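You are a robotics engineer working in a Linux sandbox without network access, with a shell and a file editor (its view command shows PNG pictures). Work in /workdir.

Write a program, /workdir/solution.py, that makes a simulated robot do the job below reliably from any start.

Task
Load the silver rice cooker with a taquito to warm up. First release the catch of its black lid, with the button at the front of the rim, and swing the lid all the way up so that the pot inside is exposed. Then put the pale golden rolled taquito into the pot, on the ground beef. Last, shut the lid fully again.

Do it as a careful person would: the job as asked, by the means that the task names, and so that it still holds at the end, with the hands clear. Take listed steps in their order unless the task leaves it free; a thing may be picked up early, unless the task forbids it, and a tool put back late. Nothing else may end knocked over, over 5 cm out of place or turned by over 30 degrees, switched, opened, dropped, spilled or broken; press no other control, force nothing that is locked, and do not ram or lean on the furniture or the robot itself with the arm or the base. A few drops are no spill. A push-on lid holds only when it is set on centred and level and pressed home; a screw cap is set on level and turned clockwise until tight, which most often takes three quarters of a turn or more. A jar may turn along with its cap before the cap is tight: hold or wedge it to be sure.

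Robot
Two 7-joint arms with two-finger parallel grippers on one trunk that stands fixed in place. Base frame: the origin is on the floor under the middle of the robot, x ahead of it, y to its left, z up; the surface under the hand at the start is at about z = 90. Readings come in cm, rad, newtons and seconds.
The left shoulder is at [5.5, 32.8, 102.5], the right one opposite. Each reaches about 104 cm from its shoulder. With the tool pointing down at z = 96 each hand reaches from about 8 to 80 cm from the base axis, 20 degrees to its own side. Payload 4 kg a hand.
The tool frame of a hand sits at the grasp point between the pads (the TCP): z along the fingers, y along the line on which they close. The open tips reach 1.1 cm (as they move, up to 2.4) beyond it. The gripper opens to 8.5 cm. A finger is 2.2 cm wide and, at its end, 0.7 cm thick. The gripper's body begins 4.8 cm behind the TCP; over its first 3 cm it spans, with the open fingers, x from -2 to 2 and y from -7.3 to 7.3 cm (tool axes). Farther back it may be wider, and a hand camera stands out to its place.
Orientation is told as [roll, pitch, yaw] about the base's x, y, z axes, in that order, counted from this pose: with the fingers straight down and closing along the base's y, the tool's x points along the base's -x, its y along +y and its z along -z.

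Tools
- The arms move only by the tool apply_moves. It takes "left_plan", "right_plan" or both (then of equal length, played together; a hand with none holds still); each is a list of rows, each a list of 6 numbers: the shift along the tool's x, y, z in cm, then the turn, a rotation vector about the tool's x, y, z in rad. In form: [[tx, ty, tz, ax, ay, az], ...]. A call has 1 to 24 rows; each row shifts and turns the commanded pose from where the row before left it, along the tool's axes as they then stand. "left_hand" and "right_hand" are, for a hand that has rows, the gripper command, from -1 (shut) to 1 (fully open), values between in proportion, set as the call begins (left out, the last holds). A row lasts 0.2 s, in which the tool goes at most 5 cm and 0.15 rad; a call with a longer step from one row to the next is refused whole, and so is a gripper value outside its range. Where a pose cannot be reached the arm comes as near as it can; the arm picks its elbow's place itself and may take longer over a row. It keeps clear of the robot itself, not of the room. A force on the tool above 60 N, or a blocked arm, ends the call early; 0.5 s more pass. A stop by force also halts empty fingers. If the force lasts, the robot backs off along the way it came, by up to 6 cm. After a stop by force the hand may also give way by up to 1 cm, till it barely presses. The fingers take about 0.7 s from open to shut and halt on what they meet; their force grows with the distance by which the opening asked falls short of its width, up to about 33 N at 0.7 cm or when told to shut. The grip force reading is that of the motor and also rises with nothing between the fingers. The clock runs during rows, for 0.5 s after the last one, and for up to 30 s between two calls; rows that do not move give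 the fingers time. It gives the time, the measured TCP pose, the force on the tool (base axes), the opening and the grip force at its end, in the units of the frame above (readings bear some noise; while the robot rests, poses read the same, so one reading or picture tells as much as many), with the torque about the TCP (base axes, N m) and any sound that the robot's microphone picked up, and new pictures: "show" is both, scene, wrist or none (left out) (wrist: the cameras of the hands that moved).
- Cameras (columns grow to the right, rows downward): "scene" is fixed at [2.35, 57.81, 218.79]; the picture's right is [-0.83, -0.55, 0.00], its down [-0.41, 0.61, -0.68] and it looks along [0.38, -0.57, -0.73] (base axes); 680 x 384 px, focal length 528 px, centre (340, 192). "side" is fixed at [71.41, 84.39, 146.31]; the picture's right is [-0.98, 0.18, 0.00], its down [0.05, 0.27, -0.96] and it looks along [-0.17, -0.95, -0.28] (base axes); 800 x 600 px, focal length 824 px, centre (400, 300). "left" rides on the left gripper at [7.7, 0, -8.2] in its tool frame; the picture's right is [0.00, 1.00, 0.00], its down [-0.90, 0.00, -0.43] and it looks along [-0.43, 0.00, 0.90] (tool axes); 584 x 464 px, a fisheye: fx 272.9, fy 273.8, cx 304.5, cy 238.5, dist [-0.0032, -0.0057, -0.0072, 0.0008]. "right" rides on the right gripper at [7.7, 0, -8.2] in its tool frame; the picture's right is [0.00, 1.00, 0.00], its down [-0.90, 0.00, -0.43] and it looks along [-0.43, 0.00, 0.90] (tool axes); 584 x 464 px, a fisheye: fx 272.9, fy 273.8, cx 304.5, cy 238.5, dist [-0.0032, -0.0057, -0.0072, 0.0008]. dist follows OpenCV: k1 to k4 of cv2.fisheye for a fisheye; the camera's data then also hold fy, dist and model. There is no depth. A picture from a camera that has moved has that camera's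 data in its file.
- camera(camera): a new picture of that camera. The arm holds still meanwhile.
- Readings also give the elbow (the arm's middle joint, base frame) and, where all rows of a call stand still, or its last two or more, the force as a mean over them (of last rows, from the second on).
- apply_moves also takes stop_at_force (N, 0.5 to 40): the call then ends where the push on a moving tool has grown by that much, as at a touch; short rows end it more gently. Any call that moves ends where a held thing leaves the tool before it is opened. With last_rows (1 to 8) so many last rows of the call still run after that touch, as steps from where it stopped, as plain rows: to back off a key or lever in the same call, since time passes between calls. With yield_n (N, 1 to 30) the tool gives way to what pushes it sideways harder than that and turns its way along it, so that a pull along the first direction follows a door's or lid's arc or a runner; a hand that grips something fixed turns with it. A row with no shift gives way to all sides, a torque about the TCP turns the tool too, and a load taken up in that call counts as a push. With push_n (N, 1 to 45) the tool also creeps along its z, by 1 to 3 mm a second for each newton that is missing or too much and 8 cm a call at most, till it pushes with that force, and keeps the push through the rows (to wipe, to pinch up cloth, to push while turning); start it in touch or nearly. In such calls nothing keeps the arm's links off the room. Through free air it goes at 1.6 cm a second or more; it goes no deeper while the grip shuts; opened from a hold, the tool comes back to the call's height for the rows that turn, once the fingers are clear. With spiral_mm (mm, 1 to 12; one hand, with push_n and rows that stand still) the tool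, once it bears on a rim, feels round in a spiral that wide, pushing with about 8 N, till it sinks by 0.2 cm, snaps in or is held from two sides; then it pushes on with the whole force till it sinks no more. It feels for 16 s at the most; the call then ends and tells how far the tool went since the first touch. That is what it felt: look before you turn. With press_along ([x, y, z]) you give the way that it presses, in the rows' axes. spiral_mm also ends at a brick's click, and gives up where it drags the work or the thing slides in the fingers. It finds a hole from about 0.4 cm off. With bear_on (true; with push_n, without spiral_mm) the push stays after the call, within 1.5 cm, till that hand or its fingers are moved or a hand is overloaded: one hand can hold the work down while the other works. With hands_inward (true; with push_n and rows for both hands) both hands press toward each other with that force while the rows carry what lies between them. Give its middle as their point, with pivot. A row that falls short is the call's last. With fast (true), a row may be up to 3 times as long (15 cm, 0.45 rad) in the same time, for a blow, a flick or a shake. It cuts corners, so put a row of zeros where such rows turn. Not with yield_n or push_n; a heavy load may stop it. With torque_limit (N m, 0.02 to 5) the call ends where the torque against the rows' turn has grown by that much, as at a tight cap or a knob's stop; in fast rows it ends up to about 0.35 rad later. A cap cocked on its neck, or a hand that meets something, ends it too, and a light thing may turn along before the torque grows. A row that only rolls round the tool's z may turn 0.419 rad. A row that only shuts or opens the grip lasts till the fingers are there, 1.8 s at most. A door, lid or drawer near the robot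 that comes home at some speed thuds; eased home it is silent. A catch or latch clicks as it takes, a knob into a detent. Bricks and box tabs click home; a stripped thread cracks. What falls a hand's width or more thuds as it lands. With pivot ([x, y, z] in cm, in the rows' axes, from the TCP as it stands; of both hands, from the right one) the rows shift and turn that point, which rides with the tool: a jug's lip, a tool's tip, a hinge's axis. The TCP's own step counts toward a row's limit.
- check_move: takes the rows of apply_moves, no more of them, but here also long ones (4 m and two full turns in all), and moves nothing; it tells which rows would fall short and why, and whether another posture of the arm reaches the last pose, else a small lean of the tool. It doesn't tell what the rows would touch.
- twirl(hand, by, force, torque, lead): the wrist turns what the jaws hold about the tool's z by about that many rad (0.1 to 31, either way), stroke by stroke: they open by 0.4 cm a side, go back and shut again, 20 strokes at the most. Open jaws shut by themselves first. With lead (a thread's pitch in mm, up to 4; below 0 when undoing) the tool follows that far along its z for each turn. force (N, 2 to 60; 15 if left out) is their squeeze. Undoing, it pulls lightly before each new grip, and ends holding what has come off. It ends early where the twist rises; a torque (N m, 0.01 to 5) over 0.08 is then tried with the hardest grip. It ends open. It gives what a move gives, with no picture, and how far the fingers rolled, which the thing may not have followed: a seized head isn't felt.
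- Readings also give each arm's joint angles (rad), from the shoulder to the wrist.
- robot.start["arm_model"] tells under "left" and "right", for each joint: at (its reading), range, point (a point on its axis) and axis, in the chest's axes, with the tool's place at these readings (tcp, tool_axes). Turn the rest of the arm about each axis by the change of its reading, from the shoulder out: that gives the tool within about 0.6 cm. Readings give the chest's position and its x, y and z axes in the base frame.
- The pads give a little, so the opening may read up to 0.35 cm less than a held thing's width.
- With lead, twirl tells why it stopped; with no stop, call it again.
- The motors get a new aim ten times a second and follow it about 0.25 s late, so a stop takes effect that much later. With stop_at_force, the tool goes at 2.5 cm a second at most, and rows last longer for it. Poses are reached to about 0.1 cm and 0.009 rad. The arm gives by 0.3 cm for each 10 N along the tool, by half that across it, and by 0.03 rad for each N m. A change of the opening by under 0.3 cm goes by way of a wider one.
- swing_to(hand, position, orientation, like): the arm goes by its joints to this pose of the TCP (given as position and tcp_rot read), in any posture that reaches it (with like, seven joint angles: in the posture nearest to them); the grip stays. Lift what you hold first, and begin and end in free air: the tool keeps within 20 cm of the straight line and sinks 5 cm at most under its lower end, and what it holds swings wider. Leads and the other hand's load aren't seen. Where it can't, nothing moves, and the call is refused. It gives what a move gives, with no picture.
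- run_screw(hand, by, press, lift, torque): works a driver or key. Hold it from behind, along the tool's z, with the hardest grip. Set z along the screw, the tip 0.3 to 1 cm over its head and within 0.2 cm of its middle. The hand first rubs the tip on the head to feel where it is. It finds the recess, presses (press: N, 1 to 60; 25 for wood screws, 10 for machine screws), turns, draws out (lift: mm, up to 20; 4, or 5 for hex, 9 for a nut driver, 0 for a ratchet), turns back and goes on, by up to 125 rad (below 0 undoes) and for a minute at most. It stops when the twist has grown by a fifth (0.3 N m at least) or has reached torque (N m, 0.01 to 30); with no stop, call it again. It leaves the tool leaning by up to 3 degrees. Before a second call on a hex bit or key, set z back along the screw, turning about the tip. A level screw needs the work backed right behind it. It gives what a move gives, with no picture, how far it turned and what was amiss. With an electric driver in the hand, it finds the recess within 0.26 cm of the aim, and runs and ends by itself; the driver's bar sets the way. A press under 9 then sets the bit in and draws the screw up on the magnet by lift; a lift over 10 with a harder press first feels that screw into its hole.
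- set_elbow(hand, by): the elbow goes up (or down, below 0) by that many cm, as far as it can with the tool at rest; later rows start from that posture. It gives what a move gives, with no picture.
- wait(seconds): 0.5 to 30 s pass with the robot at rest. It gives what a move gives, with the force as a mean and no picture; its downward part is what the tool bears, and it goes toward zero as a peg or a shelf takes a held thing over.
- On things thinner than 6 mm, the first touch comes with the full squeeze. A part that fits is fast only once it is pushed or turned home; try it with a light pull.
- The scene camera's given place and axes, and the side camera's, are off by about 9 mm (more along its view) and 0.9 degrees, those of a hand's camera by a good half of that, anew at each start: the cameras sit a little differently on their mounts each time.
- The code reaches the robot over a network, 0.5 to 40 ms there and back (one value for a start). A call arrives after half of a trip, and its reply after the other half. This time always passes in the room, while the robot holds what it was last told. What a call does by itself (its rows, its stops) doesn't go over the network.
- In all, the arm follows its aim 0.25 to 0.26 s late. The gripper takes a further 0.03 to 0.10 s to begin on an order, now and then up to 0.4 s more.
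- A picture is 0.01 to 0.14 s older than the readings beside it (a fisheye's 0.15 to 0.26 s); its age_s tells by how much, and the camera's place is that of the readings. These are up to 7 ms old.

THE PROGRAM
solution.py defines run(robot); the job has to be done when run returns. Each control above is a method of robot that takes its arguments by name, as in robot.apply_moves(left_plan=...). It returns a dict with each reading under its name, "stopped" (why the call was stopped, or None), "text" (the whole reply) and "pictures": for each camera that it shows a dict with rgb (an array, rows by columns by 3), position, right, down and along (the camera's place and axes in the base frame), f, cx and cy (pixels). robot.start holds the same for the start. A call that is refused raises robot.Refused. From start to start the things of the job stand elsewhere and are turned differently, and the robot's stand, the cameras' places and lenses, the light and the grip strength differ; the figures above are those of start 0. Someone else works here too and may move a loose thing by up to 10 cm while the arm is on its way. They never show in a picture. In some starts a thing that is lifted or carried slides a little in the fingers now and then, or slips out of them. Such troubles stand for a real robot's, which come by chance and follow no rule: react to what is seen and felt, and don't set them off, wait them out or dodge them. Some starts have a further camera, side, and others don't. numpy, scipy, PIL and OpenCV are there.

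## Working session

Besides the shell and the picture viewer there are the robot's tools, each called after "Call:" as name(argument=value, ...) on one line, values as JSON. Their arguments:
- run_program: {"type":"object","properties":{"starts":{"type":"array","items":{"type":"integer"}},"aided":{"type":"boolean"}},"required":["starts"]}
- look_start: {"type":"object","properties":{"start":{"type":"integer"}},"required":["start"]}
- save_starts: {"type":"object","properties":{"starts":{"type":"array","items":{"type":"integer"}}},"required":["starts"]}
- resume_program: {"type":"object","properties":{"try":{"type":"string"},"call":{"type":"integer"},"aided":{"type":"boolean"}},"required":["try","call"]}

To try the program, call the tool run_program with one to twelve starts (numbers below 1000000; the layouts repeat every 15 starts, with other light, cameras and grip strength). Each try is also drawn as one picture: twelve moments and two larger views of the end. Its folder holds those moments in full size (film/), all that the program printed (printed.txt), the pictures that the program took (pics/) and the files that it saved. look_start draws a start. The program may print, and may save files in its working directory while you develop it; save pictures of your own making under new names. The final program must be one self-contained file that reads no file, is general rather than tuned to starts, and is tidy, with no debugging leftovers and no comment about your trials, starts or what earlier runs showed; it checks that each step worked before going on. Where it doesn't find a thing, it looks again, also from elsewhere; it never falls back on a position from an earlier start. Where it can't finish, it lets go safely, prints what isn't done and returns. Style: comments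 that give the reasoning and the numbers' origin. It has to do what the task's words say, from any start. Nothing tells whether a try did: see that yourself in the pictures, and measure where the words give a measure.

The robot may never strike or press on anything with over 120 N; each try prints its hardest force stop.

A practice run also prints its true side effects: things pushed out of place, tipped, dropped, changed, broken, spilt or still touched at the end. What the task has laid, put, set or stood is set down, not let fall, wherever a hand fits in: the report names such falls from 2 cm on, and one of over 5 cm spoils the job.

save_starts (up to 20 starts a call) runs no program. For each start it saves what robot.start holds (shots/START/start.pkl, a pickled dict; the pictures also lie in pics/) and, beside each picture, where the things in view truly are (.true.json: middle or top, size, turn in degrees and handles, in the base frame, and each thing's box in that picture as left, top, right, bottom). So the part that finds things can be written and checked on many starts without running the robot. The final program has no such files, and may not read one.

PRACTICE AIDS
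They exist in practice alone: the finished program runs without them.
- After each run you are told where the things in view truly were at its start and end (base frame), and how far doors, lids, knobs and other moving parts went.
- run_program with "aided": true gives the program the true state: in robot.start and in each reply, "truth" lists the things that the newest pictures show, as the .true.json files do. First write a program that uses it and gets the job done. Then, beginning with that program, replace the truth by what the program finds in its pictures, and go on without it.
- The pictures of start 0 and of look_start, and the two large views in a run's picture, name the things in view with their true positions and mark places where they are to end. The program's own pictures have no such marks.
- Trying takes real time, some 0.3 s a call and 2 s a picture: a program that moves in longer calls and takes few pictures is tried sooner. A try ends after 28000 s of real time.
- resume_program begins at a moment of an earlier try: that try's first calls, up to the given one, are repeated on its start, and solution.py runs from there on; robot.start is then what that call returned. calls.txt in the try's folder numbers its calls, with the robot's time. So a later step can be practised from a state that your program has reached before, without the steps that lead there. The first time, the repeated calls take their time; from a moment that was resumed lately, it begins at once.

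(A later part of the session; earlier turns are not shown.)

Call:
run_program(starts=[1,2,3,5,6,7,9,12,13,14], aided=true)

```text
start 1: the program ran to its end; ended at 161 s after 120 calls; force stops 0; side effects: none; picture: runs/019_start1/film.png
truly, at the start (base frame, cm): rice cooker lid middle [72.6, 6.7, 108.1], turned to 1.2 degrees (shut 0.0, open 91.0); taquito middle [30.9, -1.4, 90.9], turned -47.0 degrees; black air fryer plug middle [49.0, -53.8, 106.2], turned -180.0 degrees; cooking spoon middle [60.5, -26.5, 91.5], turned 68.0 degrees; small bowl middle [52.0, 54.5, 92.0], turned -90.0 degrees; lid release button middle [63.5, 13.0, 102.8], slid to -0.0 (shut 0.0, open 0.4); potato wedge bag middle [65.8, 32.1, 92.0]; taco shell middle [55.2, 67.3, 93.2], turned 4.0 degrees
truly, at the end (base frame, cm): rice cooker lid middle [72.6, 6.7, 108.1], turned to 1.2 degrees (shut 0.0, open 91.0); taquito middle [71.2, 7.3, 103.1], turned -39.0 degrees; lid release button middle [63.5, 13.0, 102.8], slid to -0.0 (shut 0.0, open 0.4); potato wedge bag middle [65.8, 32.1, 92.0]; rice cooker middle [73.0, 6.4, 98.2], turned -124.0 degrees; orange air fryer heat dial middle [82.4, 30.8, 116.7], turned to 0.0 degrees (shut 0.0, open 240.0); orange air fryer timer dial middle [85.3, 18.4, 116.7], turned to 0.0 degrees (shut 0.0, open 240.0); cooking spoon middle [60.5, -26.5, 91.5], turned 68.0 degrees; orange air fryer basket middle [92.5, 26.6, 100.2], turned -77.0 degrees; small bowl middle [52.0, 54.5, 92.0], turned -90.0 degrees; black air fryer heat dial middle [86.1, -31.8, 114.9], turned to 0.0 degrees (shut 0.0, open 240.0)
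truly, parts that move: rice cooker lid turns from 0 (shut) to 91 (open) degrees: 1.2 at the start, -0 to 91 on the way, 1.2 at the end; lid release button slides from 0 (shut) to 4 (open) mm: -0 at the start, -0 to 3 on the way, -0 at the end; cook button slides from 0 (shut) to 2 (open) mm: -0 at the start, -0 to -0 on the way, -0 at the end; orange air fryer heat dial turns from 0 (shut) to 240 (open) degrees: 0 at the start, 0 to 0 on the way, 0 at the end; orange air fryer timer dial turns from 0 (shut) to 240 (open) degrees: 0 at the start, 0 to 0 on the way, 0 at the end; warm button slides from 0 (shut) to 2 (open) mm: -0 at the start, -0 to -0 on the way, -0 at the end; black air fryer heat dial turns from 0 (shut) to 240 (open) degrees: 0 at the start, 0 to 0 on the way, 0 at the end; black air fryer timer dial turns from 0 (shut) to 240 (open) degrees: 0 at the start, 0 to 0 on the way, 0 at the end
Looking for it again: the taquito slipped out of the fingers.
Done: the taquito was laid on the beef and the lid is shut.

start 2: the program ran to its end; ended at 160 s after 114 calls; force stops 0; side effects: none; picture: runs/019_start2/film.png
truly, at the start (base frame, cm): rice cooker lid middle [77.6, 6.7, 108.1], turned to 1.2 degrees (shut 0.0, open 91.0); taquito middle [42.1, 10.3, 90.9], turned 13.0 degrees; black air fryer plug middle [54.0, -53.8, 106.2], turned -180.0 degrees; cooking spoon middle [65.5, -26.5, 91.5], turned 68.0 degrees; small bowl middle [57.0, 54.5, 92.0], turned -90.0 degrees; lid release button middle [68.5, 13.0, 102.8], slid to -0.0 (shut 0.0, open 0.4); potato wedge bag middle [70.8, 32.1, 92.0]; black air fryer heat dial middle [91.1, -31.8, 114.9], turned to 0.0 degrees (shut 0.0, open 240.0); cook button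 middle [71.0, -2.1, 96.3], slid to -0.0 (shut 0.0, open 0.2); warm button middle [74.3, -3.7, 96.3], slid to -0.0 (shut 0.0, open 0.2); black air fryer timer dial middle [91.1, -41.8, 114.9], turned to 0.0 degrees (shut 0.0, open 240.0); black air fryer cord middle [83.6, -53.2, 91.7]
truly, at the end (base frame, cm): rice cooker lid middle [77.6, 6.7, 108.1], turned to 1.2 degrees (shut 0.0, open 91.0); taquito middle [77.0, 6.8, 103.5], turned 145.0 degrees; lid release button middle [68.5, 13.0, 102.8], slid to -0.0 (shut 0.0, open 0.4); potato wedge bag middle [70.8, 32.1, 92.0]; rice cooker middle [78.0, 6.4, 98.2], turned -124.0 degrees; orange air fryer heat dial middle [87.4, 30.8, 116.7], turned to 0.0 degrees (shut 0.0, open 240.0); orange air fryer timer dial middle [90.3, 18.4, 116.7], turned to 0.0 degrees (shut 0.0, open 240.0); cooking spoon middle [65.5, -26.5, 91.5], turned 68.0 degrees; orange air fryer basket middle [97.5, 26.6, 100.2], turned -77.0 degrees; small bowl middle [57.0, 54.5, 92.0], turned -90.0 degrees; black air fryer heat dial middle [91.1, -31.8, 114.9], turned to 0.0 degrees (shut 0.0, open 240.0); linen drawer middle [44.6, 8.4, 74.2], slid to 0.0 (shut 0.0, open 34.0)
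truly, parts that move: rice cooker lid turns from 0 (shut) to 91 (open) degrees: 1.2 at the start, -0 to 91 on the way, 1.2 at the end; lid release button slides from 0 (shut) to 4 (open) mm: -0 at the start, -0 to 2.8 on the way, -0 at the end; black air fryer heat dial turns from 0 (shut) to 240 (open) degrees: 0 at the start, 0 to 0 on the way, 0 at the end; cook button slides from 0 (shut) to 2 (open) mm: -0 at the start, -0 to -0 on the way, -0 at the end; warm button slides from 0 (shut) to 2 (open) mm: -0 at the start, -0 to -0 on the way, -0 at the end; black air fryer timer dial turns from 0 (shut) to 240 (open) degrees: 0 at the start, 0 to 0 on the way, 0 at the end; linen drawer slides from 0 (shut) to 340 (open) mm: 0 at the start, 0 to 0 on the way, 0 at the end; orange air fryer heat dial turns from 0 (shut) to 240 (open) degrees: 0 at the start, 0 to 0 on the way, 0 at the end
Looking for it again: the taquito slipped out of the fingers.
Done: the taquito was laid on the beef and the lid is shut.

start 3: the program ran to its end; ended at 154 s after 112 calls; force stops 0; side effects: none; picture: runs/019_start3/film.png
truly, at the start (base frame, cm): rice cooker lid middle [72.6, 6.7, 108.1], turned to 1.2 degrees (shut 0.0, open 91.0); taquito middle [43.0, 17.0, 90.9], turned 68.0 degrees; black air fryer plug middle [49.0, -53.8, 106.2], turned -180.0 degrees; cooking spoon middle [60.5, -26.5, 91.5], turned 68.0 degrees; small bowl middle [52.0, 54.5, 92.0], turned -90.0 degrees; lid release button middle [63.5, 13.0, 102.8], slid to -0.0 (shut 0.0, open 0.4); potato wedge bag middle [65.8, 32.1, 92.0]; black air fryer heat dial middle [86.1, -31.8, 114.9], turned to 0.0 degrees (shut 0.0, open 240.0); black air fryer timer dial middle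 [86.1, -41.8, 114.9], turned to 0.0 degrees (shut 0.0, open 240.0); cook button middle [66.0, -2.1, 96.3], slid to -0.0 (shut 0.0, open 0.2); warm button middle [69.3, -3.7, 96.3], slid to -0.0 (shut 0.0, open 0.2); black air fryer cord middle [78.6, -53.2, 91.7]; taco shell middle [55.2, 67.3, 93.2], turned 4.0 degrees
truly, at the end (base frame, cm): rice cooker lid middle [72.6, 6.7, 108.1], turned to 1.2 degrees (shut 0.0, open 91.0); taquito middle [73.0, 8.2, 95.0], turned -33.0 degrees; lid release button middle [63.5, 13.0, 102.8], slid to -0.0 (shut 0.0, open 0.4); potato wedge bag middle [65.8, 32.1, 92.0]; rice cooker middle [73.0, 6.4, 98.2], turned -124.0 degrees; orange air fryer heat dial middle [82.4, 30.8, 116.7], turned to 0.0 degrees (shut 0.0, open 240.0); orange air fryer timer dial middle [85.3, 18.4, 116.7], turned to 0.0 degrees (shut 0.0, open 240.0); cooking spoon middle [60.5, -26.5, 91.5], turned 68.0 degrees; small bowl middle [52.0, 54.5, 92.0], turned -90.0 degrees; orange air fryer basket middle [92.5, 26.6, 100.2], turned -77.0 degrees; black air fryer heat dial middle [86.1, -31.8, 114.9], turned to 0.0 degrees (shut 0.0, open 240.0)
truly, parts that move: rice cooker lid turns from 0 (shut) to 91 (open) degrees: 1.2 at the start, -0 to 91 on the way, 1.2 at the end; lid release button slides from 0 (shut) to 4 (open) mm: -0 at the start, -0 to 3 on the way, -0 at the end; black air fryer heat dial turns from 0 (shut) to 240 (open) degrees: 0 at the start, 0 to 0 on the way, 0 at the end; black air fryer timer dial turns from 0 (shut) to 240 (open) degrees: 0 at the start, 0 to 0 on the way, 0 at the end; cook button slides from 0 (shut) to 2 (open) mm: -0 at the start, -0 to -0 on the way, -0 at the end; warm button slides from 0 (shut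) to 2 (open) mm: -0 at the start, -0 to -0 on the way, -0 at the end; orange air fryer heat dial turns from 0 (shut) to 240 (open) degrees: 0 at the start, 0 to 0 on the way, 0 at the end; orange air fryer timer dial turns from 0 (shut) to 240 (open) degrees: 0 at the start, 0 to 0 on the way, 0 at the end
Looking for it again: the taquito slipped out of the fingers.
Done: the taquito was laid on the beef and the lid is shut.
There was a thud while the lid came down: the taquito may have sunk into the beef.

start 5: the program ran to its end; ended at 169 s after 105 calls; force stops 0; side effects: taquito was let fall 3 cm into its place; picture: runs/019_start5/film.png
truly, at the start (base frame, cm): rice cooker lid middle [77.6, 6.7, 108.1], turned to 1.2 degrees (shut 0.0, open 91.0); taquito middle [39.7, 5.4, 90.9], turned 17.0 degrees; black air fryer plug middle [54.0, -53.8, 106.2], turned -180.0 degrees; cooking spoon middle [65.5, -26.5, 91.5], turned 68.0 degrees; small bowl middle [57.0, 54.5, 92.0], turned -90.0 degrees; lid release button middle [68.5, 13.0, 102.8], slid to -0.0 (shut 0.0, open 0.4); potato wedge bag middle [70.8, 32.1, 92.0]
truly, at the end (base frame, cm): rice cooker lid middle [88.5, -0.7, 116.6], turned to 91.0 degrees (shut 0.0, open 91.0); taquito middle [74.4, 7.5, 104.4], turned -47.0 degrees; inner pot middle [77.5, 6.8, 99.8], turned -124.0 degrees; lid release button middle [68.5, 13.0, 102.8], slid to -0.0 (shut 0.0, open 0.4); potato wedge bag middle [70.8, 32.1, 92.0]; orange air fryer heat dial middle [87.4, 30.8, 116.7], turned to 0.0 degrees (shut 0.0, open 240.0); rice cooker middle [78.0, 6.4, 98.2], turned -125.0 degrees; small bowl middle [57.0, 54.5, 92.0], turned -90.0 degrees; orange air fryer timer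 dial middle [90.3, 18.4, 116.7], turned to 0.0 degrees (shut 0.0, open 240.0); cooking spoon middle [65.5, -26.5, 91.5], turned 68.0 degrees; black air fryer heat dial middle [91.1, -31.8, 114.9], turned to 0.0 degrees (shut 0.0, open 240.0)
truly, parts that move: rice cooker lid turns from 0 (shut) to 91 (open) degrees: 1.2 at the start, 1.2 to 91 on the way, 91 at the end; lid release button slides from 0 (shut) to 4 (open) mm: -0 at the start, -0 to 3.1 on the way, -0 at the end; cook button slides from 0 (shut) to 2 (open) mm: -0 at the start, -0 to -0 on the way, -0 at the end; warm button slides from 0 (shut) to 2 (open) mm: -0 at the start, -0 to -0 on the way, -0 at the end; orange air fryer heat dial turns from 0 (shut) to 240 (open) degrees: 0 at the start, 0 to 0 on the way, 0 at the end; orange air fryer timer dial turns from 0 (shut) to 240 (open) degrees: 0 at the start, 0 to 0 on the way, 0 at the end; black air fryer heat dial turns from 0 (shut) to 240 (open) degrees: 0 at the start, 0 to 0 on the way, 0 at the end; black air fryer timer dial turns from 0 (shut) to 240 (open) degrees: 0 at the start, 0 to 0 on the way, 0 at the end
Looking for it again: the taquito slipped out of the fingers.
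Gave up: the lid doesn't stay shut. Not done: shut the lid.

start 6: the program ran to its end; ended at 102 s after 68 calls; force stops 0; side effects: taquito was dropped, not set down; taquito was let fall 5 cm into its place; picture: runs/019_start6/film.png
truly, at the start (base frame, cm): rice cooker lid middle [77.6, 6.7, 108.1], turned to 1.2 degrees (shut 0.0, open 91.0); taquito middle [50.8, 15.2, 90.9], turned 117.0 degrees; black air fryer plug middle [54.0, -53.8, 106.2], turned -180.0 degrees; cooking spoon middle [65.5, -26.5, 91.5], turned 68.0 degrees; small bowl middle [57.0, 54.5, 92.0], turned -90.0 degrees; lid release button middle [68.5, 13.0, 102.8], slid to -0.0 (shut 0.0, open 0.4); potato wedge bag middle [70.8, 32.1, 92.0]
truly, at the end (base frame, cm): rice cooker lid middle [77.6, 6.7, 108.1], turned to 1.2 degrees (shut 0.0, open 91.0); taquito middle [75.9, 7.8, 103.2], turned 145.0 degrees; lid release button middle [68.5, 13.0, 102.8], slid to -0.0 (shut 0.0, open 0.4); potato wedge bag middle [70.8, 32.1, 92.0]; warm button middle [74.3, -3.7, 96.3], slid to -0.0 (shut 0.0, open 0.2); rice cooker middle [78.0, 6.4, 98.2], turned -124.0 degrees; orange air fryer heat dial middle [87.4, 30.8, 116.7], turned to 0.0 degrees (shut 0.0, open 240.0); orange air fryer timer dial middle [90.3, 18.4, 116.7], turned to 0.0 degrees (shut 0.0, open 240.0); cooking spoon middle [65.5, -26.5, 91.5], turned 68.0 degrees; small bowl middle [57.0, 54.5, 92.0], turned -90.0 degrees; orange air fryer basket middle [97.5, 26.6, 100.2], turned -77.0 degrees; black air fryer heat dial middle [91.1, -31.8, 114.9], turned to 0.0 degrees (shut 0.0, open 240.0)
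truly, parts that move: rice cooker lid turns from 0 (shut) to 91 (open) degrees: 1.2 at the start, -0 to 91 on the way, 1.2 at the end; lid release button slides from 0 (shut) to 4 (open) mm: -0 at the start, -0 to 3 on the way, -0 at the end; cook button slides from 0 (shut) to 2 (open) mm: -0 at the start, -0 to -0 on the way, -0 at the end; warm button slides from 0 (shut) to 2 (open) mm: -0 at the start, -0 to -0 on the way, -0 at the end; orange air fryer heat dial turns from 0 (shut) to 240 (open) degrees: 0 at the start, 0 to 0 on the way, 0 at the end; orange air fryer timer dial turns from 0 (shut) to 240 (open) degrees: 0 at the start, 0 to 0 on the way, 0 at the end; black air fryer heat dial turns from 0 (shut) to 240 (open) degrees: 0 at the start, 0 to 0 on the way, 0 at the end; black air fryer timer dial turns from 0 (shut) to 240 (open) degrees: 0 at the start, 0 to 0 on the way, 0 at the end
Looking for it again: the taquito slipped out of the fingers.
Done: the taquito was laid on the beef and the lid is shut.

start 7: the program ran to its end; ended at 147 s after 91 calls; force stops 0; side effects: none; picture: runs/019_start7/film.png
truly, at the start (base frame, cm): rice cooker lid middle [82.6, 6.7, 108.1], turned to 1.2 degrees (shut 0.0, open 91.0); taquito middle [54.3, 15.5, 90.9], turned 70.0 degrees; black air fryer plug middle [59.0, -53.8, 106.2], turned -180.0 degrees; cooking spoon middle [70.5, -26.5, 91.5], turned 68.0 degrees; small bowl middle [62.0, 54.5, 92.0], turned -90.0 degrees; lid release button middle [73.5, 13.0, 102.8], slid to -0.0 (shut 0.0, open 0.4); potato wedge bag middle [75.8, 32.1, 92.0]
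truly, at the end (base frame, cm): rice cooker lid middle [82.6, 6.7, 108.1], turned to 1.2 degrees (shut 0.0, open 91.0); taquito middle [82.3, 6.6, 103.3], turned -35.0 degrees; lid release button middle [73.5, 13.0, 102.8], slid to -0.0 (shut 0.0, open 0.4); potato wedge bag middle [75.8, 32.1, 92.0]; cook button middle [76.0, -2.1, 96.3], slid to -0.0 (shut 0.0, open 0.2); rice cooker middle [83.0, 6.4, 98.2], turned -124.0 degrees; orange air fryer heat dial middle [92.4, 30.8, 116.7], turned to 0.0 degrees (shut 0.0, open 240.0); orange air fryer timer dial middle [95.3, 18.4, 116.7], turned to 0.0 degrees (shut 0.0, open 240.0); cooking spoon middle [70.5, -26.5, 91.5], turned 68.0 degrees; orange air fryer basket middle [102.5, 26.6, 100.2], turned -77.0 degrees; small bowl middle [62.0, 54.5, 92.0], turned -90.0 degrees; black air fryer heat dial middle [96.1, -31.8, 114.9], turned to 0.0 degrees (shut 0.0, open 240.0)
truly, parts that move: rice cooker lid turns from 0 (shut) to 91 (open) degrees: 1.2 at the start, -0 to 91 on the way, 1.2 at the end; lid release button slides from 0 (shut) to 4 (open) mm: -0 at the start, -0 to 3.2 on the way, -0 at the end; cook button slides from 0 (shut) to 2 (open) mm: -0 at the start, -0 to -0 on the way, -0 at the end; warm button slides from 0 (shut) to 2 (open) mm: -0 at the start, -0 to -0 on the way, -0 at the end; orange air fryer heat dial turns from 0 (shut) to 240 (open) degrees: 0 at the start, 0 to 0 on the way, 0 at the end; orange air fryer timer dial turns from 0 (shut) to 240 (open) degrees: 0 at the start, 0 to 0 on the way, 0 at the end; black air fryer heat dial turns from 0 (shut) to 240 (open) degrees: 0 at the start, 0 to 0 on the way, 0 at the end; black air fryer timer dial turns from 0 (shut) to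 240 (open) degrees: 0 at the start, 0 to 0 on the way, 0 at the end
Done: the taquito was laid on the beef and the lid is shut.

start 9: the program ran to its end; ended at 74 s after 52 calls; force stops 0; side effects: none; picture: runs/019_start9/film.png
truly, at the start (base frame, cm): rice cooker lid middle [72.6, 11.7, 108.1], turned to 1.2 degrees (shut 0.0, open 91.0); taquito middle [27.1, -0.4, 90.9], turned 106.0 degrees; black air fryer plug middle [49.0, -48.8, 106.2], turned -180.0 degrees; cooking spoon middle [60.5, -21.5, 91.5], turned 68.0 degrees; lid release button middle [63.5, 18.0, 102.8], slid to -0.0 (shut 0.0, open 0.4); potato wedge bag middle [65.8, 37.1, 92.0]; small bowl middle [52.0, 59.5, 92.0], turned -90.0 degrees; packet drawer middle [39.6, -28.9, 74.2], slid to 0.0 (shut 0.0, open 34.0); linen drawer middle [39.6, 13.4, 74.2], slid to 0.0 (shut 0.0, open 34.0); rice cooker middle [73.0, 11.4, 98.2], turned -124.0 degrees
truly, at the end (base frame, cm): rice cooker lid middle [83.5, 4.3, 116.6], turned to 91.0 degrees (shut 0.0, open 91.0); taquito middle [26.4, 4.9, 90.9], turned 105.0 degrees; inner pot middle [72.5, 11.8, 99.8], turned -124.0 degrees; black air fryer plug middle [49.0, -48.8, 106.2], turned -180.0 degrees; linen drawer middle [39.6, 13.4, 74.2], slid to 0.0 (shut 0.0, open 34.0); lid release button middle [63.5, 18.0, 102.8], slid to -0.0 (shut 0.0, open 0.4); cook button middle [66.0, 2.9, 96.3], slid to -0.0 (shut 0.0, open 0.2); cooking spoon middle [60.5, -21.5, 91.5], turned 68.0 degrees
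truly, parts that move: rice cooker lid turns from 0 (shut) to 91 (open) degrees: 1.2 at the start, 1.2 to 91 on the way, 91 at the end; lid release button slides from 0 (shut) to 4 (open) mm: -0 at the start, -0 to 3.1 on the way, -0 at the end; packet drawer slides from 0 (shut) to 340 (open) mm: 0 at the start, 0 to 0 on the way, 0 at the end; linen drawer slides from 0 (shut) to 340 (open) mm: 0 at the start, 0 to 0 on the way, 0 at the end; orange air fryer timer dial turns from 0 (shut) to 240 (open) degrees: 0 at the start, 0 to 0 on the way, 0 at the end; orange air fryer heat dial turns from 0 (shut) to 240 (open) degrees: 0 at the start, 0 to 0 on the way, 0 at the end; cook button slides from 0 (shut) to 2 (open) mm: -0 at the start, -0 to -0 on the way, -0 at the end; warm button slides from 0 (shut) to 2 (open) mm: -0 at the start, -0 to -0 on the way, -0 at the end
Gave up: the left hand can't reach [25.  8. 94.]. Not done: lay the taquito on the beef, shut the lid.

start 12: the program ran to its end; ended at 133 s after 92 calls; force stops 0; side effects: none; picture: runs/019_start12/film.png
truly, at the start (base frame, cm): rice cooker lid middle [72.6, 11.7, 108.1], turned to 1.2 degrees (shut 0.0, open 91.0); taquito middle [37.1, 11.7, 90.9], turned -82.0 degrees; black air fryer plug middle [49.0, -48.8, 106.2], turned -180.0 degrees; cooking spoon middle [60.5, -21.5, 91.5], turned 68.0 degrees; lid release button middle [63.5, 18.0, 102.8], slid to -0.0 (shut 0.0, open 0.4); potato wedge bag middle [65.8, 37.1, 92.0]; small bowl middle [52.0, 59.5, 92.0], turned -90.0 degrees; rice cooker middle [73.0, 11.4, 98.2], turned -124.0 degrees
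truly, at the end (base frame, cm): rice cooker lid middle [72.6, 11.7, 108.1], turned to 1.2 degrees (shut 0.0, open 91.0); taquito middle [72.1, 11.8, 103.4], turned -35.0 degrees; lid release button middle [63.5, 18.0, 102.8], slid to -0.0 (shut 0.0, open 0.4); potato wedge bag middle [65.8, 37.1, 92.0]; rice cooker middle [73.0, 11.4, 98.2], turned -124.0 degrees; orange air fryer heat dial middle [82.4, 35.8, 116.7], turned to 0.0 degrees (shut 0.0, open 240.0); orange air fryer timer dial middle [85.3, 23.4, 116.7], turned to 0.0 degrees (shut 0.0, open 240.0); cooking spoon middle [60.5, -21.5, 91.5], turned 68.0 degrees; small bowl middle [52.0, 59.5, 92.0], turned -90.0 degrees; orange air fryer basket middle [92.5, 31.6, 100.2], turned -77.0 degrees; black air fryer heat dial middle [86.1, -26.8, 114.9], turned to 0.0 degrees (shut 0.0, open 240.0)
truly, parts that move: rice cooker lid turns from 0 (shut) to 91 (open) degrees: 1.2 at the start, -0 to 91 on the way, 1.2 at the end; lid release button slides from 0 (shut) to 4 (open) mm: -0 at the start, -0 to 3.1 on the way, -0 at the end; orange air fryer timer dial turns from 0 (shut) to 240 (open) degrees: 0 at the start, 0 to 0 on the way, 0 at the end; orange air fryer heat dial turns from 0 (shut) to 240 (open) degrees: 0 at the start, 0 to 0 on the way, 0 at the end; cook button slides from 0 (shut) to 2 (open) mm: -0 at the start, -0 to -0 on the way, -0 at the end; warm button slides from 0 (shut) to 2 (open) mm: -0 at the start, -0 to -0 on the way, -0 at the end; black air fryer heat dial turns from 0 (shut) to 240 (open) degrees: 0 at the start, 0 to 0 on the way, 0 at the end; black air fryer timer dial turns from 0 (shut) to 240 (open) degrees: 0 at the start, 0 to 0 on the way, 0 at the end
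Done: the taquito was laid on the beef and the lid is shut.

start 13: the program ran to its end; ended at 144 s after 99 calls; force stops 0; side effects: none; picture: runs/019_start13/film.png
truly, at the start (base frame, cm): rice cooker lid middle [82.6, 6.7, 108.1], turned to 1.2 degrees (shut 0.0, open 91.0); taquito middle [39.5, -12.6, 90.9], turned -168.0 degrees; black air fryer plug middle [59.0, -53.8, 106.2], turned -180.0 degrees; cooking spoon middle [70.5, -26.5, 91.5], turned 68.0 degrees; small bowl middle [62.0, 54.5, 92.0], turned -90.0 degrees; packet drawer middle [49.6, -33.9, 74.2], slid to 0.0 (shut 0.0, open 34.0); lid release button middle [73.5, 13.0, 102.8], slid to -0.0 (shut 0.0, open 0.4); potato wedge bag middle [75.8, 32.1, 92.0]
truly, at the end (base frame, cm): rice cooker lid middle [82.6, 6.7, 108.1], turned to 1.2 degrees (shut 0.0, open 91.0); taquito middle [82.3, 6.6, 103.4], turned 145.0 degrees; lid release button middle [73.5, 13.0, 102.8], slid to -0.0 (shut 0.0, open 0.4); potato wedge bag middle [75.8, 32.1, 92.0]; cook button middle [76.0, -2.1, 96.3], slid to -0.0 (shut 0.0, open 0.2); rice cooker middle [83.0, 6.4, 98.2], turned -124.0 degrees; orange air fryer heat dial middle [92.4, 30.8, 116.7], turned to 0.0 degrees (shut 0.0, open 240.0); orange air fryer timer dial middle [95.3, 18.4, 116.7], turned to 0.0 degrees (shut 0.0, open 240.0); cooking spoon middle [70.5, -26.5, 91.5], turned 68.0 degrees; orange air fryer basket middle [102.5, 26.6, 100.2], turned -77.0 degrees; small bowl middle [62.0, 54.5, 92.0], turned -90.0 degrees; black air fryer heat dial middle [96.1, -31.8, 114.9], turned to 0.0 degrees (shut 0.0, open 240.0)
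truly, parts that move: rice cooker lid turns from 0 (shut) to 91 (open) degrees: 1.2 at the start, -0 to 91 on the way, 1.2 at the end; packet drawer slides from 0 (shut) to 340 (open) mm: 0 at the start, 0 to 0 on the way, 0 at the end; lid release button slides from 0 (shut) to 4 (open) mm: -0 at the start, -0 to 2.7 on the way, -0 at the end; cook button slides from 0 (shut) to 2 (open) mm: -0 at the start, -0 to -0 on the way, -0 at the end; warm button slides from 0 (shut) to 2 (open) mm: -0 at the start, -0 to -0 on the way, -0 at the end; orange air fryer heat dial turns from 0 (shut) to 240 (open) degrees: 0 at the start, 0 to 0 on the way, 0 at the end; orange air fryer timer dial turns from 0 (shut) to 240 (open) degrees: 0 at the start, 0 to 0 on the way, 0 at the end; black air fryer heat dial turns from 0 (shut) to 240 (open) degrees: 0 at the start, 0 to 0 on the way, 0 at the end
Done: the taquito was laid on the beef and the lid is shut.

start 14: the program ran to its end; ended at 85 s after 50 calls; force stops 0; side effects: none; picture: runs/019_start14/film.png
truly, at the start (base frame, cm): rice cooker lid middle [77.6, 1.7, 108.1], turned to 1.2 degrees (shut 0.0, open 91.0); taquito middle [42.6, -11.7, 90.9], turned 44.0 degrees; black air fryer plug middle [54.0, -58.8, 106.2], turned -180.0 degrees; small bowl middle [57.0, 49.5, 92.0], turned -90.0 degrees; cooking spoon middle [65.5, -31.5, 91.5], turned 68.0 degrees; packet drawer middle [44.6, -38.9, 74.2], slid to 0.0 (shut 0.0, open 34.0); potato wedge bag middle [70.8, 27.1, 92.0]; utensil drawer middle [44.6, 45.6, 74.2], slid to 0.0 (shut 0.0, open 34.0); lid release button middle [68.5, 8.0, 102.8], slid to -0.0 (shut 0.0, open 0.4); taco shell middle [60.2, 62.3, 93.2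], turned 4.0 degrees
truly, at the end (base frame, cm): rice cooker lid middle [88.5, -5.7, 116.6], turned to 91.0 degrees (shut 0.0, open 91.0); taquito middle [42.6, -11.6, 90.9], turned 43.0 degrees; inner pot middle [77.5, 1.8, 99.8], turned -124.0 degrees; cook button middle [71.0, -7.1, 96.3], slid to -0.0 (shut 0.0, open 0.2); lid release button middle [68.5, 8.0, 102.8], slid to -0.0 (shut 0.0, open 0.4); warm button middle [74.3, -8.7, 96.3], slid to -0.0 (shut 0.0, open 0.2); rice cooker middle [78.0, 1.4, 98.2], turned -124.0 degrees; linen drawer middle [44.6, 3.4, 74.2], slid to 0.0 (shut 0.0, open 34.0); cooking spoon middle [65.5, -31.5, 91.5], turned 68.0 degrees; black air fryer plug middle [54.0, -58.8, 106.2], turned -180.0 degrees; potato wedge bag middle [70.8, 27.1, 92.0]
truly, parts that move: rice cooker lid turns from 0 (shut) to 91 (open) degrees: 1.2 at the start, 1.2 to 91 on the way, 91 at the end; packet drawer slides from 0 (shut) to 340 (open) mm: 0 at the start, 0 to 0 on the way, 0 at the end; utensil drawer slides from 0 (shut) to 340 (open) mm: 0 at the start, 0 to 0 on the way, 0 at the end; lid release button slides from 0 (shut) to 4 (open) mm: -0 at the start, -0 to 3.1 on the way, -0 at the end; linen drawer slides from 0 (shut) to 340 (open) mm: 0 at the start, 0 to 0 on the way, 0 at the end; cook button slides from 0 (shut) to 2 (open) mm: -0 at the start, -0 to -0 on the way, -0 at the end; orange air fryer heat dial turns from 0 (shut) to 240 (open) degrees: 0 at the start, 0 to 0 on the way, 0 at the end; orange air fryer timer dial turns from 0 (shut) to 240 (open) degrees: 0 at the start, 0 to 0 on the way, 0 at the end
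Gave up: injected. Not done: lay the taquito on the beef, shut the lid.
```

```bash
cd /workdir; for n in 3 5 1; do echo == $n; sed -n '/^INJ/,$p' runs/019_start$n/log.txt | grep -v "find_cooker\|^check every" | sed 's/stopped in row.*as muc/STOP/' | cut -c1-130; done; echo == 9; sed -n '/^check/,$p' runs/019_start9/log.txt | cut -c1-420
```

```text
== 3
INJ drop 3 -14
   apply_moves 78.0 [57.73, 8.5, 110.06] [0.6, 0.7, -0.4] 4.27  ['heard: thud']
pic 14 [ 64.19  12.3  113.27] -33.98 [53.6, 7.3, 90.9] 24.0 tilt 0
  find_taquito None
pic 15 [ 60.24  10.04 113.23] -14.29 [53.6, 7.3, 90.9] 24.0 tilt 0
  find_taquito None
pic 16 [ 64.78  16.72 113.38] -53.76 [53.6, 7.3, 90.9] 24.0 tilt 0
  find_taquito None
pic 17 [ 42.11  12.16 117.69] 25.07 [53.6, 7.3, 90.9] 24.0 tilt 0
  find_taquito [53.44  7.31 90.95] -2.73 1.0
pic 18 [ 50.89   6.2  102.56] 23.53 [53.6, 7.3, 90.9] 24.0 tilt 0
  find_taquito [53.5   7.31 90.95] -2.73 1.0
pic 19 [50.99  6.06 95.97] 23.77 [53.6, 7.3, 90.9] 24.0 tilt 0
  find_taquito [53.48  7.27 90.95] -2.73 1.0
   apply_moves 105.6 [52.6, 6.95, 92.33] [-0.9, 0.3, 0.8] 5.06 STOP []
pic 20 [ 44.43   8.58 109.96] -33.83 [45.2, 8.1, 108.3] -33.0 tilt 0
  front_end 7.0
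pic 21 [ 64.25  12.25 113.38] -33.81 [72.0, 6.7, 103.5] -34.0 tilt 10
  find_taquito [ 72.38   6.4  103.55] 2.56 0.93
pic 22 [ 51.91  20.72 114.2 ] -34.12 [72.0, 6.7, 103.5] -34.0 tilt 10
pic 23 [ 51.83  20.79 114.32] -34.24 [72.0, 6.7, 103.5] -34.0 tilt 10
   apply_moves 150.3 [64.03, 3.3, 111.58] [-0.1, 0.4, 1.1] 0.0 stopped in row 16 (right hand): the force on the tool changed by as
pic 24 [ 51.81  20.81 114.33] -34.24 [73.0, 8.2, 95.0] -33.0 tilt 90
  lid_angle None
  pot_in_sight 0.0
== 5
INJ drop 5 -4.5
pic 14 [ 69.44  12.48 113.21] -34.29 [73.6, 8.2, 105.0] -40.0 tilt 37
  find_taquito [ 74.12   7.62 103.55] 2.44 0.84
pic 15 [ 57.04  20.76 114.38] -34.09 [73.6, 8.2, 105.0] -40.0 tilt 37
pic 16 [ 57.04  20.86 114.31] -34.61 [73.6, 8.2, 105.0] -40.0 tilt 37
   apply_moves 114.5 [69.23, 3.39, 112.96] [0.0, -0.3, 1.4] 0.01 STOP []
pic 17 [ 56.94  20.83 114.34] -34.09 [74.1, 7.6, 104.6] -45.0 tilt 25
  lid_angle 1.54
pic 18 [ 57.09  20.86 114.27] -34.68 [74.1, 7.6, 104.6] -45.0 tilt 25
   apply_moves 137.0 [69.2, 3.38, 112.89] [0.2, -1.0, 1.9] 0.01 stopped in row 12 (right hand): the force on the tool changed by a
pic 19 [ 57.04  20.92 114.27] -34.31 [74.3, 7.5, 104.5] -46.0 tilt 25
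  lid_angle 1.53
pic 20 [ 57.03  20.81 114.28] -34.31 [74.3, 7.5, 104.5] -46.0 tilt 25
   apply_moves 158.5 [69.21, 3.31, 112.81] [-1.5, -1.2, 0.8] 0.01 stopped in row 14 (right hand): the force on the tool changed by
pic 21 [ 57.01  20.82 114.29] -34.31 [74.4, 7.5, 104.4] -47.0 tilt 26
  lid_angle 1.53
== 1
INJ drop 1 -6.5
pic 11 [ 64.5   12.24 113.31] -34.18 [67.3, 7.6, 105.2] -42.0 tilt 30
  find_taquito [ 67.35   7.07 103.55] 2.5 0.83
   apply_moves 76.4 [66.9, 7.62, 107.07] [0.8, 0.3, -0.1] 5.0 STOPh []
pic 12 [ 64.32  12.27 113.3 ] -34.12 [67.3, 7.6, 105.1] -42.0 tilt 30
  find_taquito [ 67.44   7.08 103.55] 2.5 0.85
   apply_moves 85.2 [67.06, 7.46, 106.78] [1.2, -0.1, 0.0] 4.93 STOPh []
pic 13 [ 64.3   12.18 113.29] -34.3 [67.4, 7.5, 105.0] -43.0 tilt 30
  find_taquito [ 67.53   7.   103.55] 2.46 0.82
   apply_moves 94.2 [67.15, 7.46, 106.82] [1.1, -0.4, -0.4] 4.99 STOPh []
pic 14 [ 64.33  12.32 113.24] -34.79 [67.6, 7.4, 104.9] -44.0 tilt 31
  find_taquito [ 67.69   6.95 103.55] 2.44 0.72
   apply_moves 103.2 [67.32, 7.45, 106.52] [1.5, 0.7, 1.1] 4.92 STOP []
pic 15 [ 64.43  12.46 113.13] -34.5 [67.6, 7.4, 104.8] -45.0 tilt 32
  find_taquito [ 67.85   6.91 103.55] 2.49 0.69
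   apply_moves 111.6 [67.32, 7.28, 106.41] [0.8, 0.0, 1.3] 5.0 STOP []
pic 16 [ 64.51  12.38 113.23] -34.3 [67.7, 7.4, 104.7] -45.0 tilt 32
  find_taquito [ 67.94   6.94 103.55] 2.49 0.7
   apply_moves 120.5 [67.42, 7.52, 106.07] [-0.3, -0.8, 1.1] 5.0 STOP []
pic 17 [ 64.26  12.34 113.21] -34.78 [71.2, 7.3, 103.3] -39.0 tilt 10
  find_taquito [ 71.71   6.79 103.55] 2.47 0.95
pic 18 [ 52.23  20.79 114.29] -34.35 [71.2, 7.3, 103.2] -39.0 tilt 10
pic 19 [ 52.11  20.89 114.3 ] -34.87 [71.2, 7.3, 103.2] -39.0 tilt 10
   apply_moves 157.3 [64.12, 3.08, 111.62] [-0.4, 0.7, 0.7] 0.01 stopped in row 15 (right hand): the force on the tool changed by 
pic 20 [ 52.11  20.89 114.3 ] -34.87 [71.2, 7.3, 103.1] -39.0 tilt 11
  lid_angle None
  pot_in_sight 0.0
== 9
check every row is in reach
pic 8 [ 26.4    2.25 102.68] -74.91 [27.1, -0.4, 90.9] 106.0 tilt 0
  find_taquito [27.03 -0.4  90.95] 1.84 1.0
pic 9 [26.31  2.19 96.22] -74.58 [26.4, 4.9, 90.9] 105.0 tilt 0
  find_taquito None
pic 10 [ 40.12   5.05 121.95] -19.96 [26.4, 4.9, 90.9] 105.0 tilt 0
  find_taquito [26.41  4.85 90.95] 1.82 1.0
check every row is in reach
pic 11 [ 25.7    7.39 102.6 ] -75.31 [26.4, 4.9, 90.9] 105.0 tilt 0
  find_taquito [26.39  4.84 90.95] 1.83 1.0
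pic 12 [25.67  7.42 96.27] -75.31 [26.4, 4.9, 90.9] 105.0 tilt 0
  find_taquito [26.35  4.87 90.95] 1.83 1.0
INJ miss 9 (-3, 0)
```

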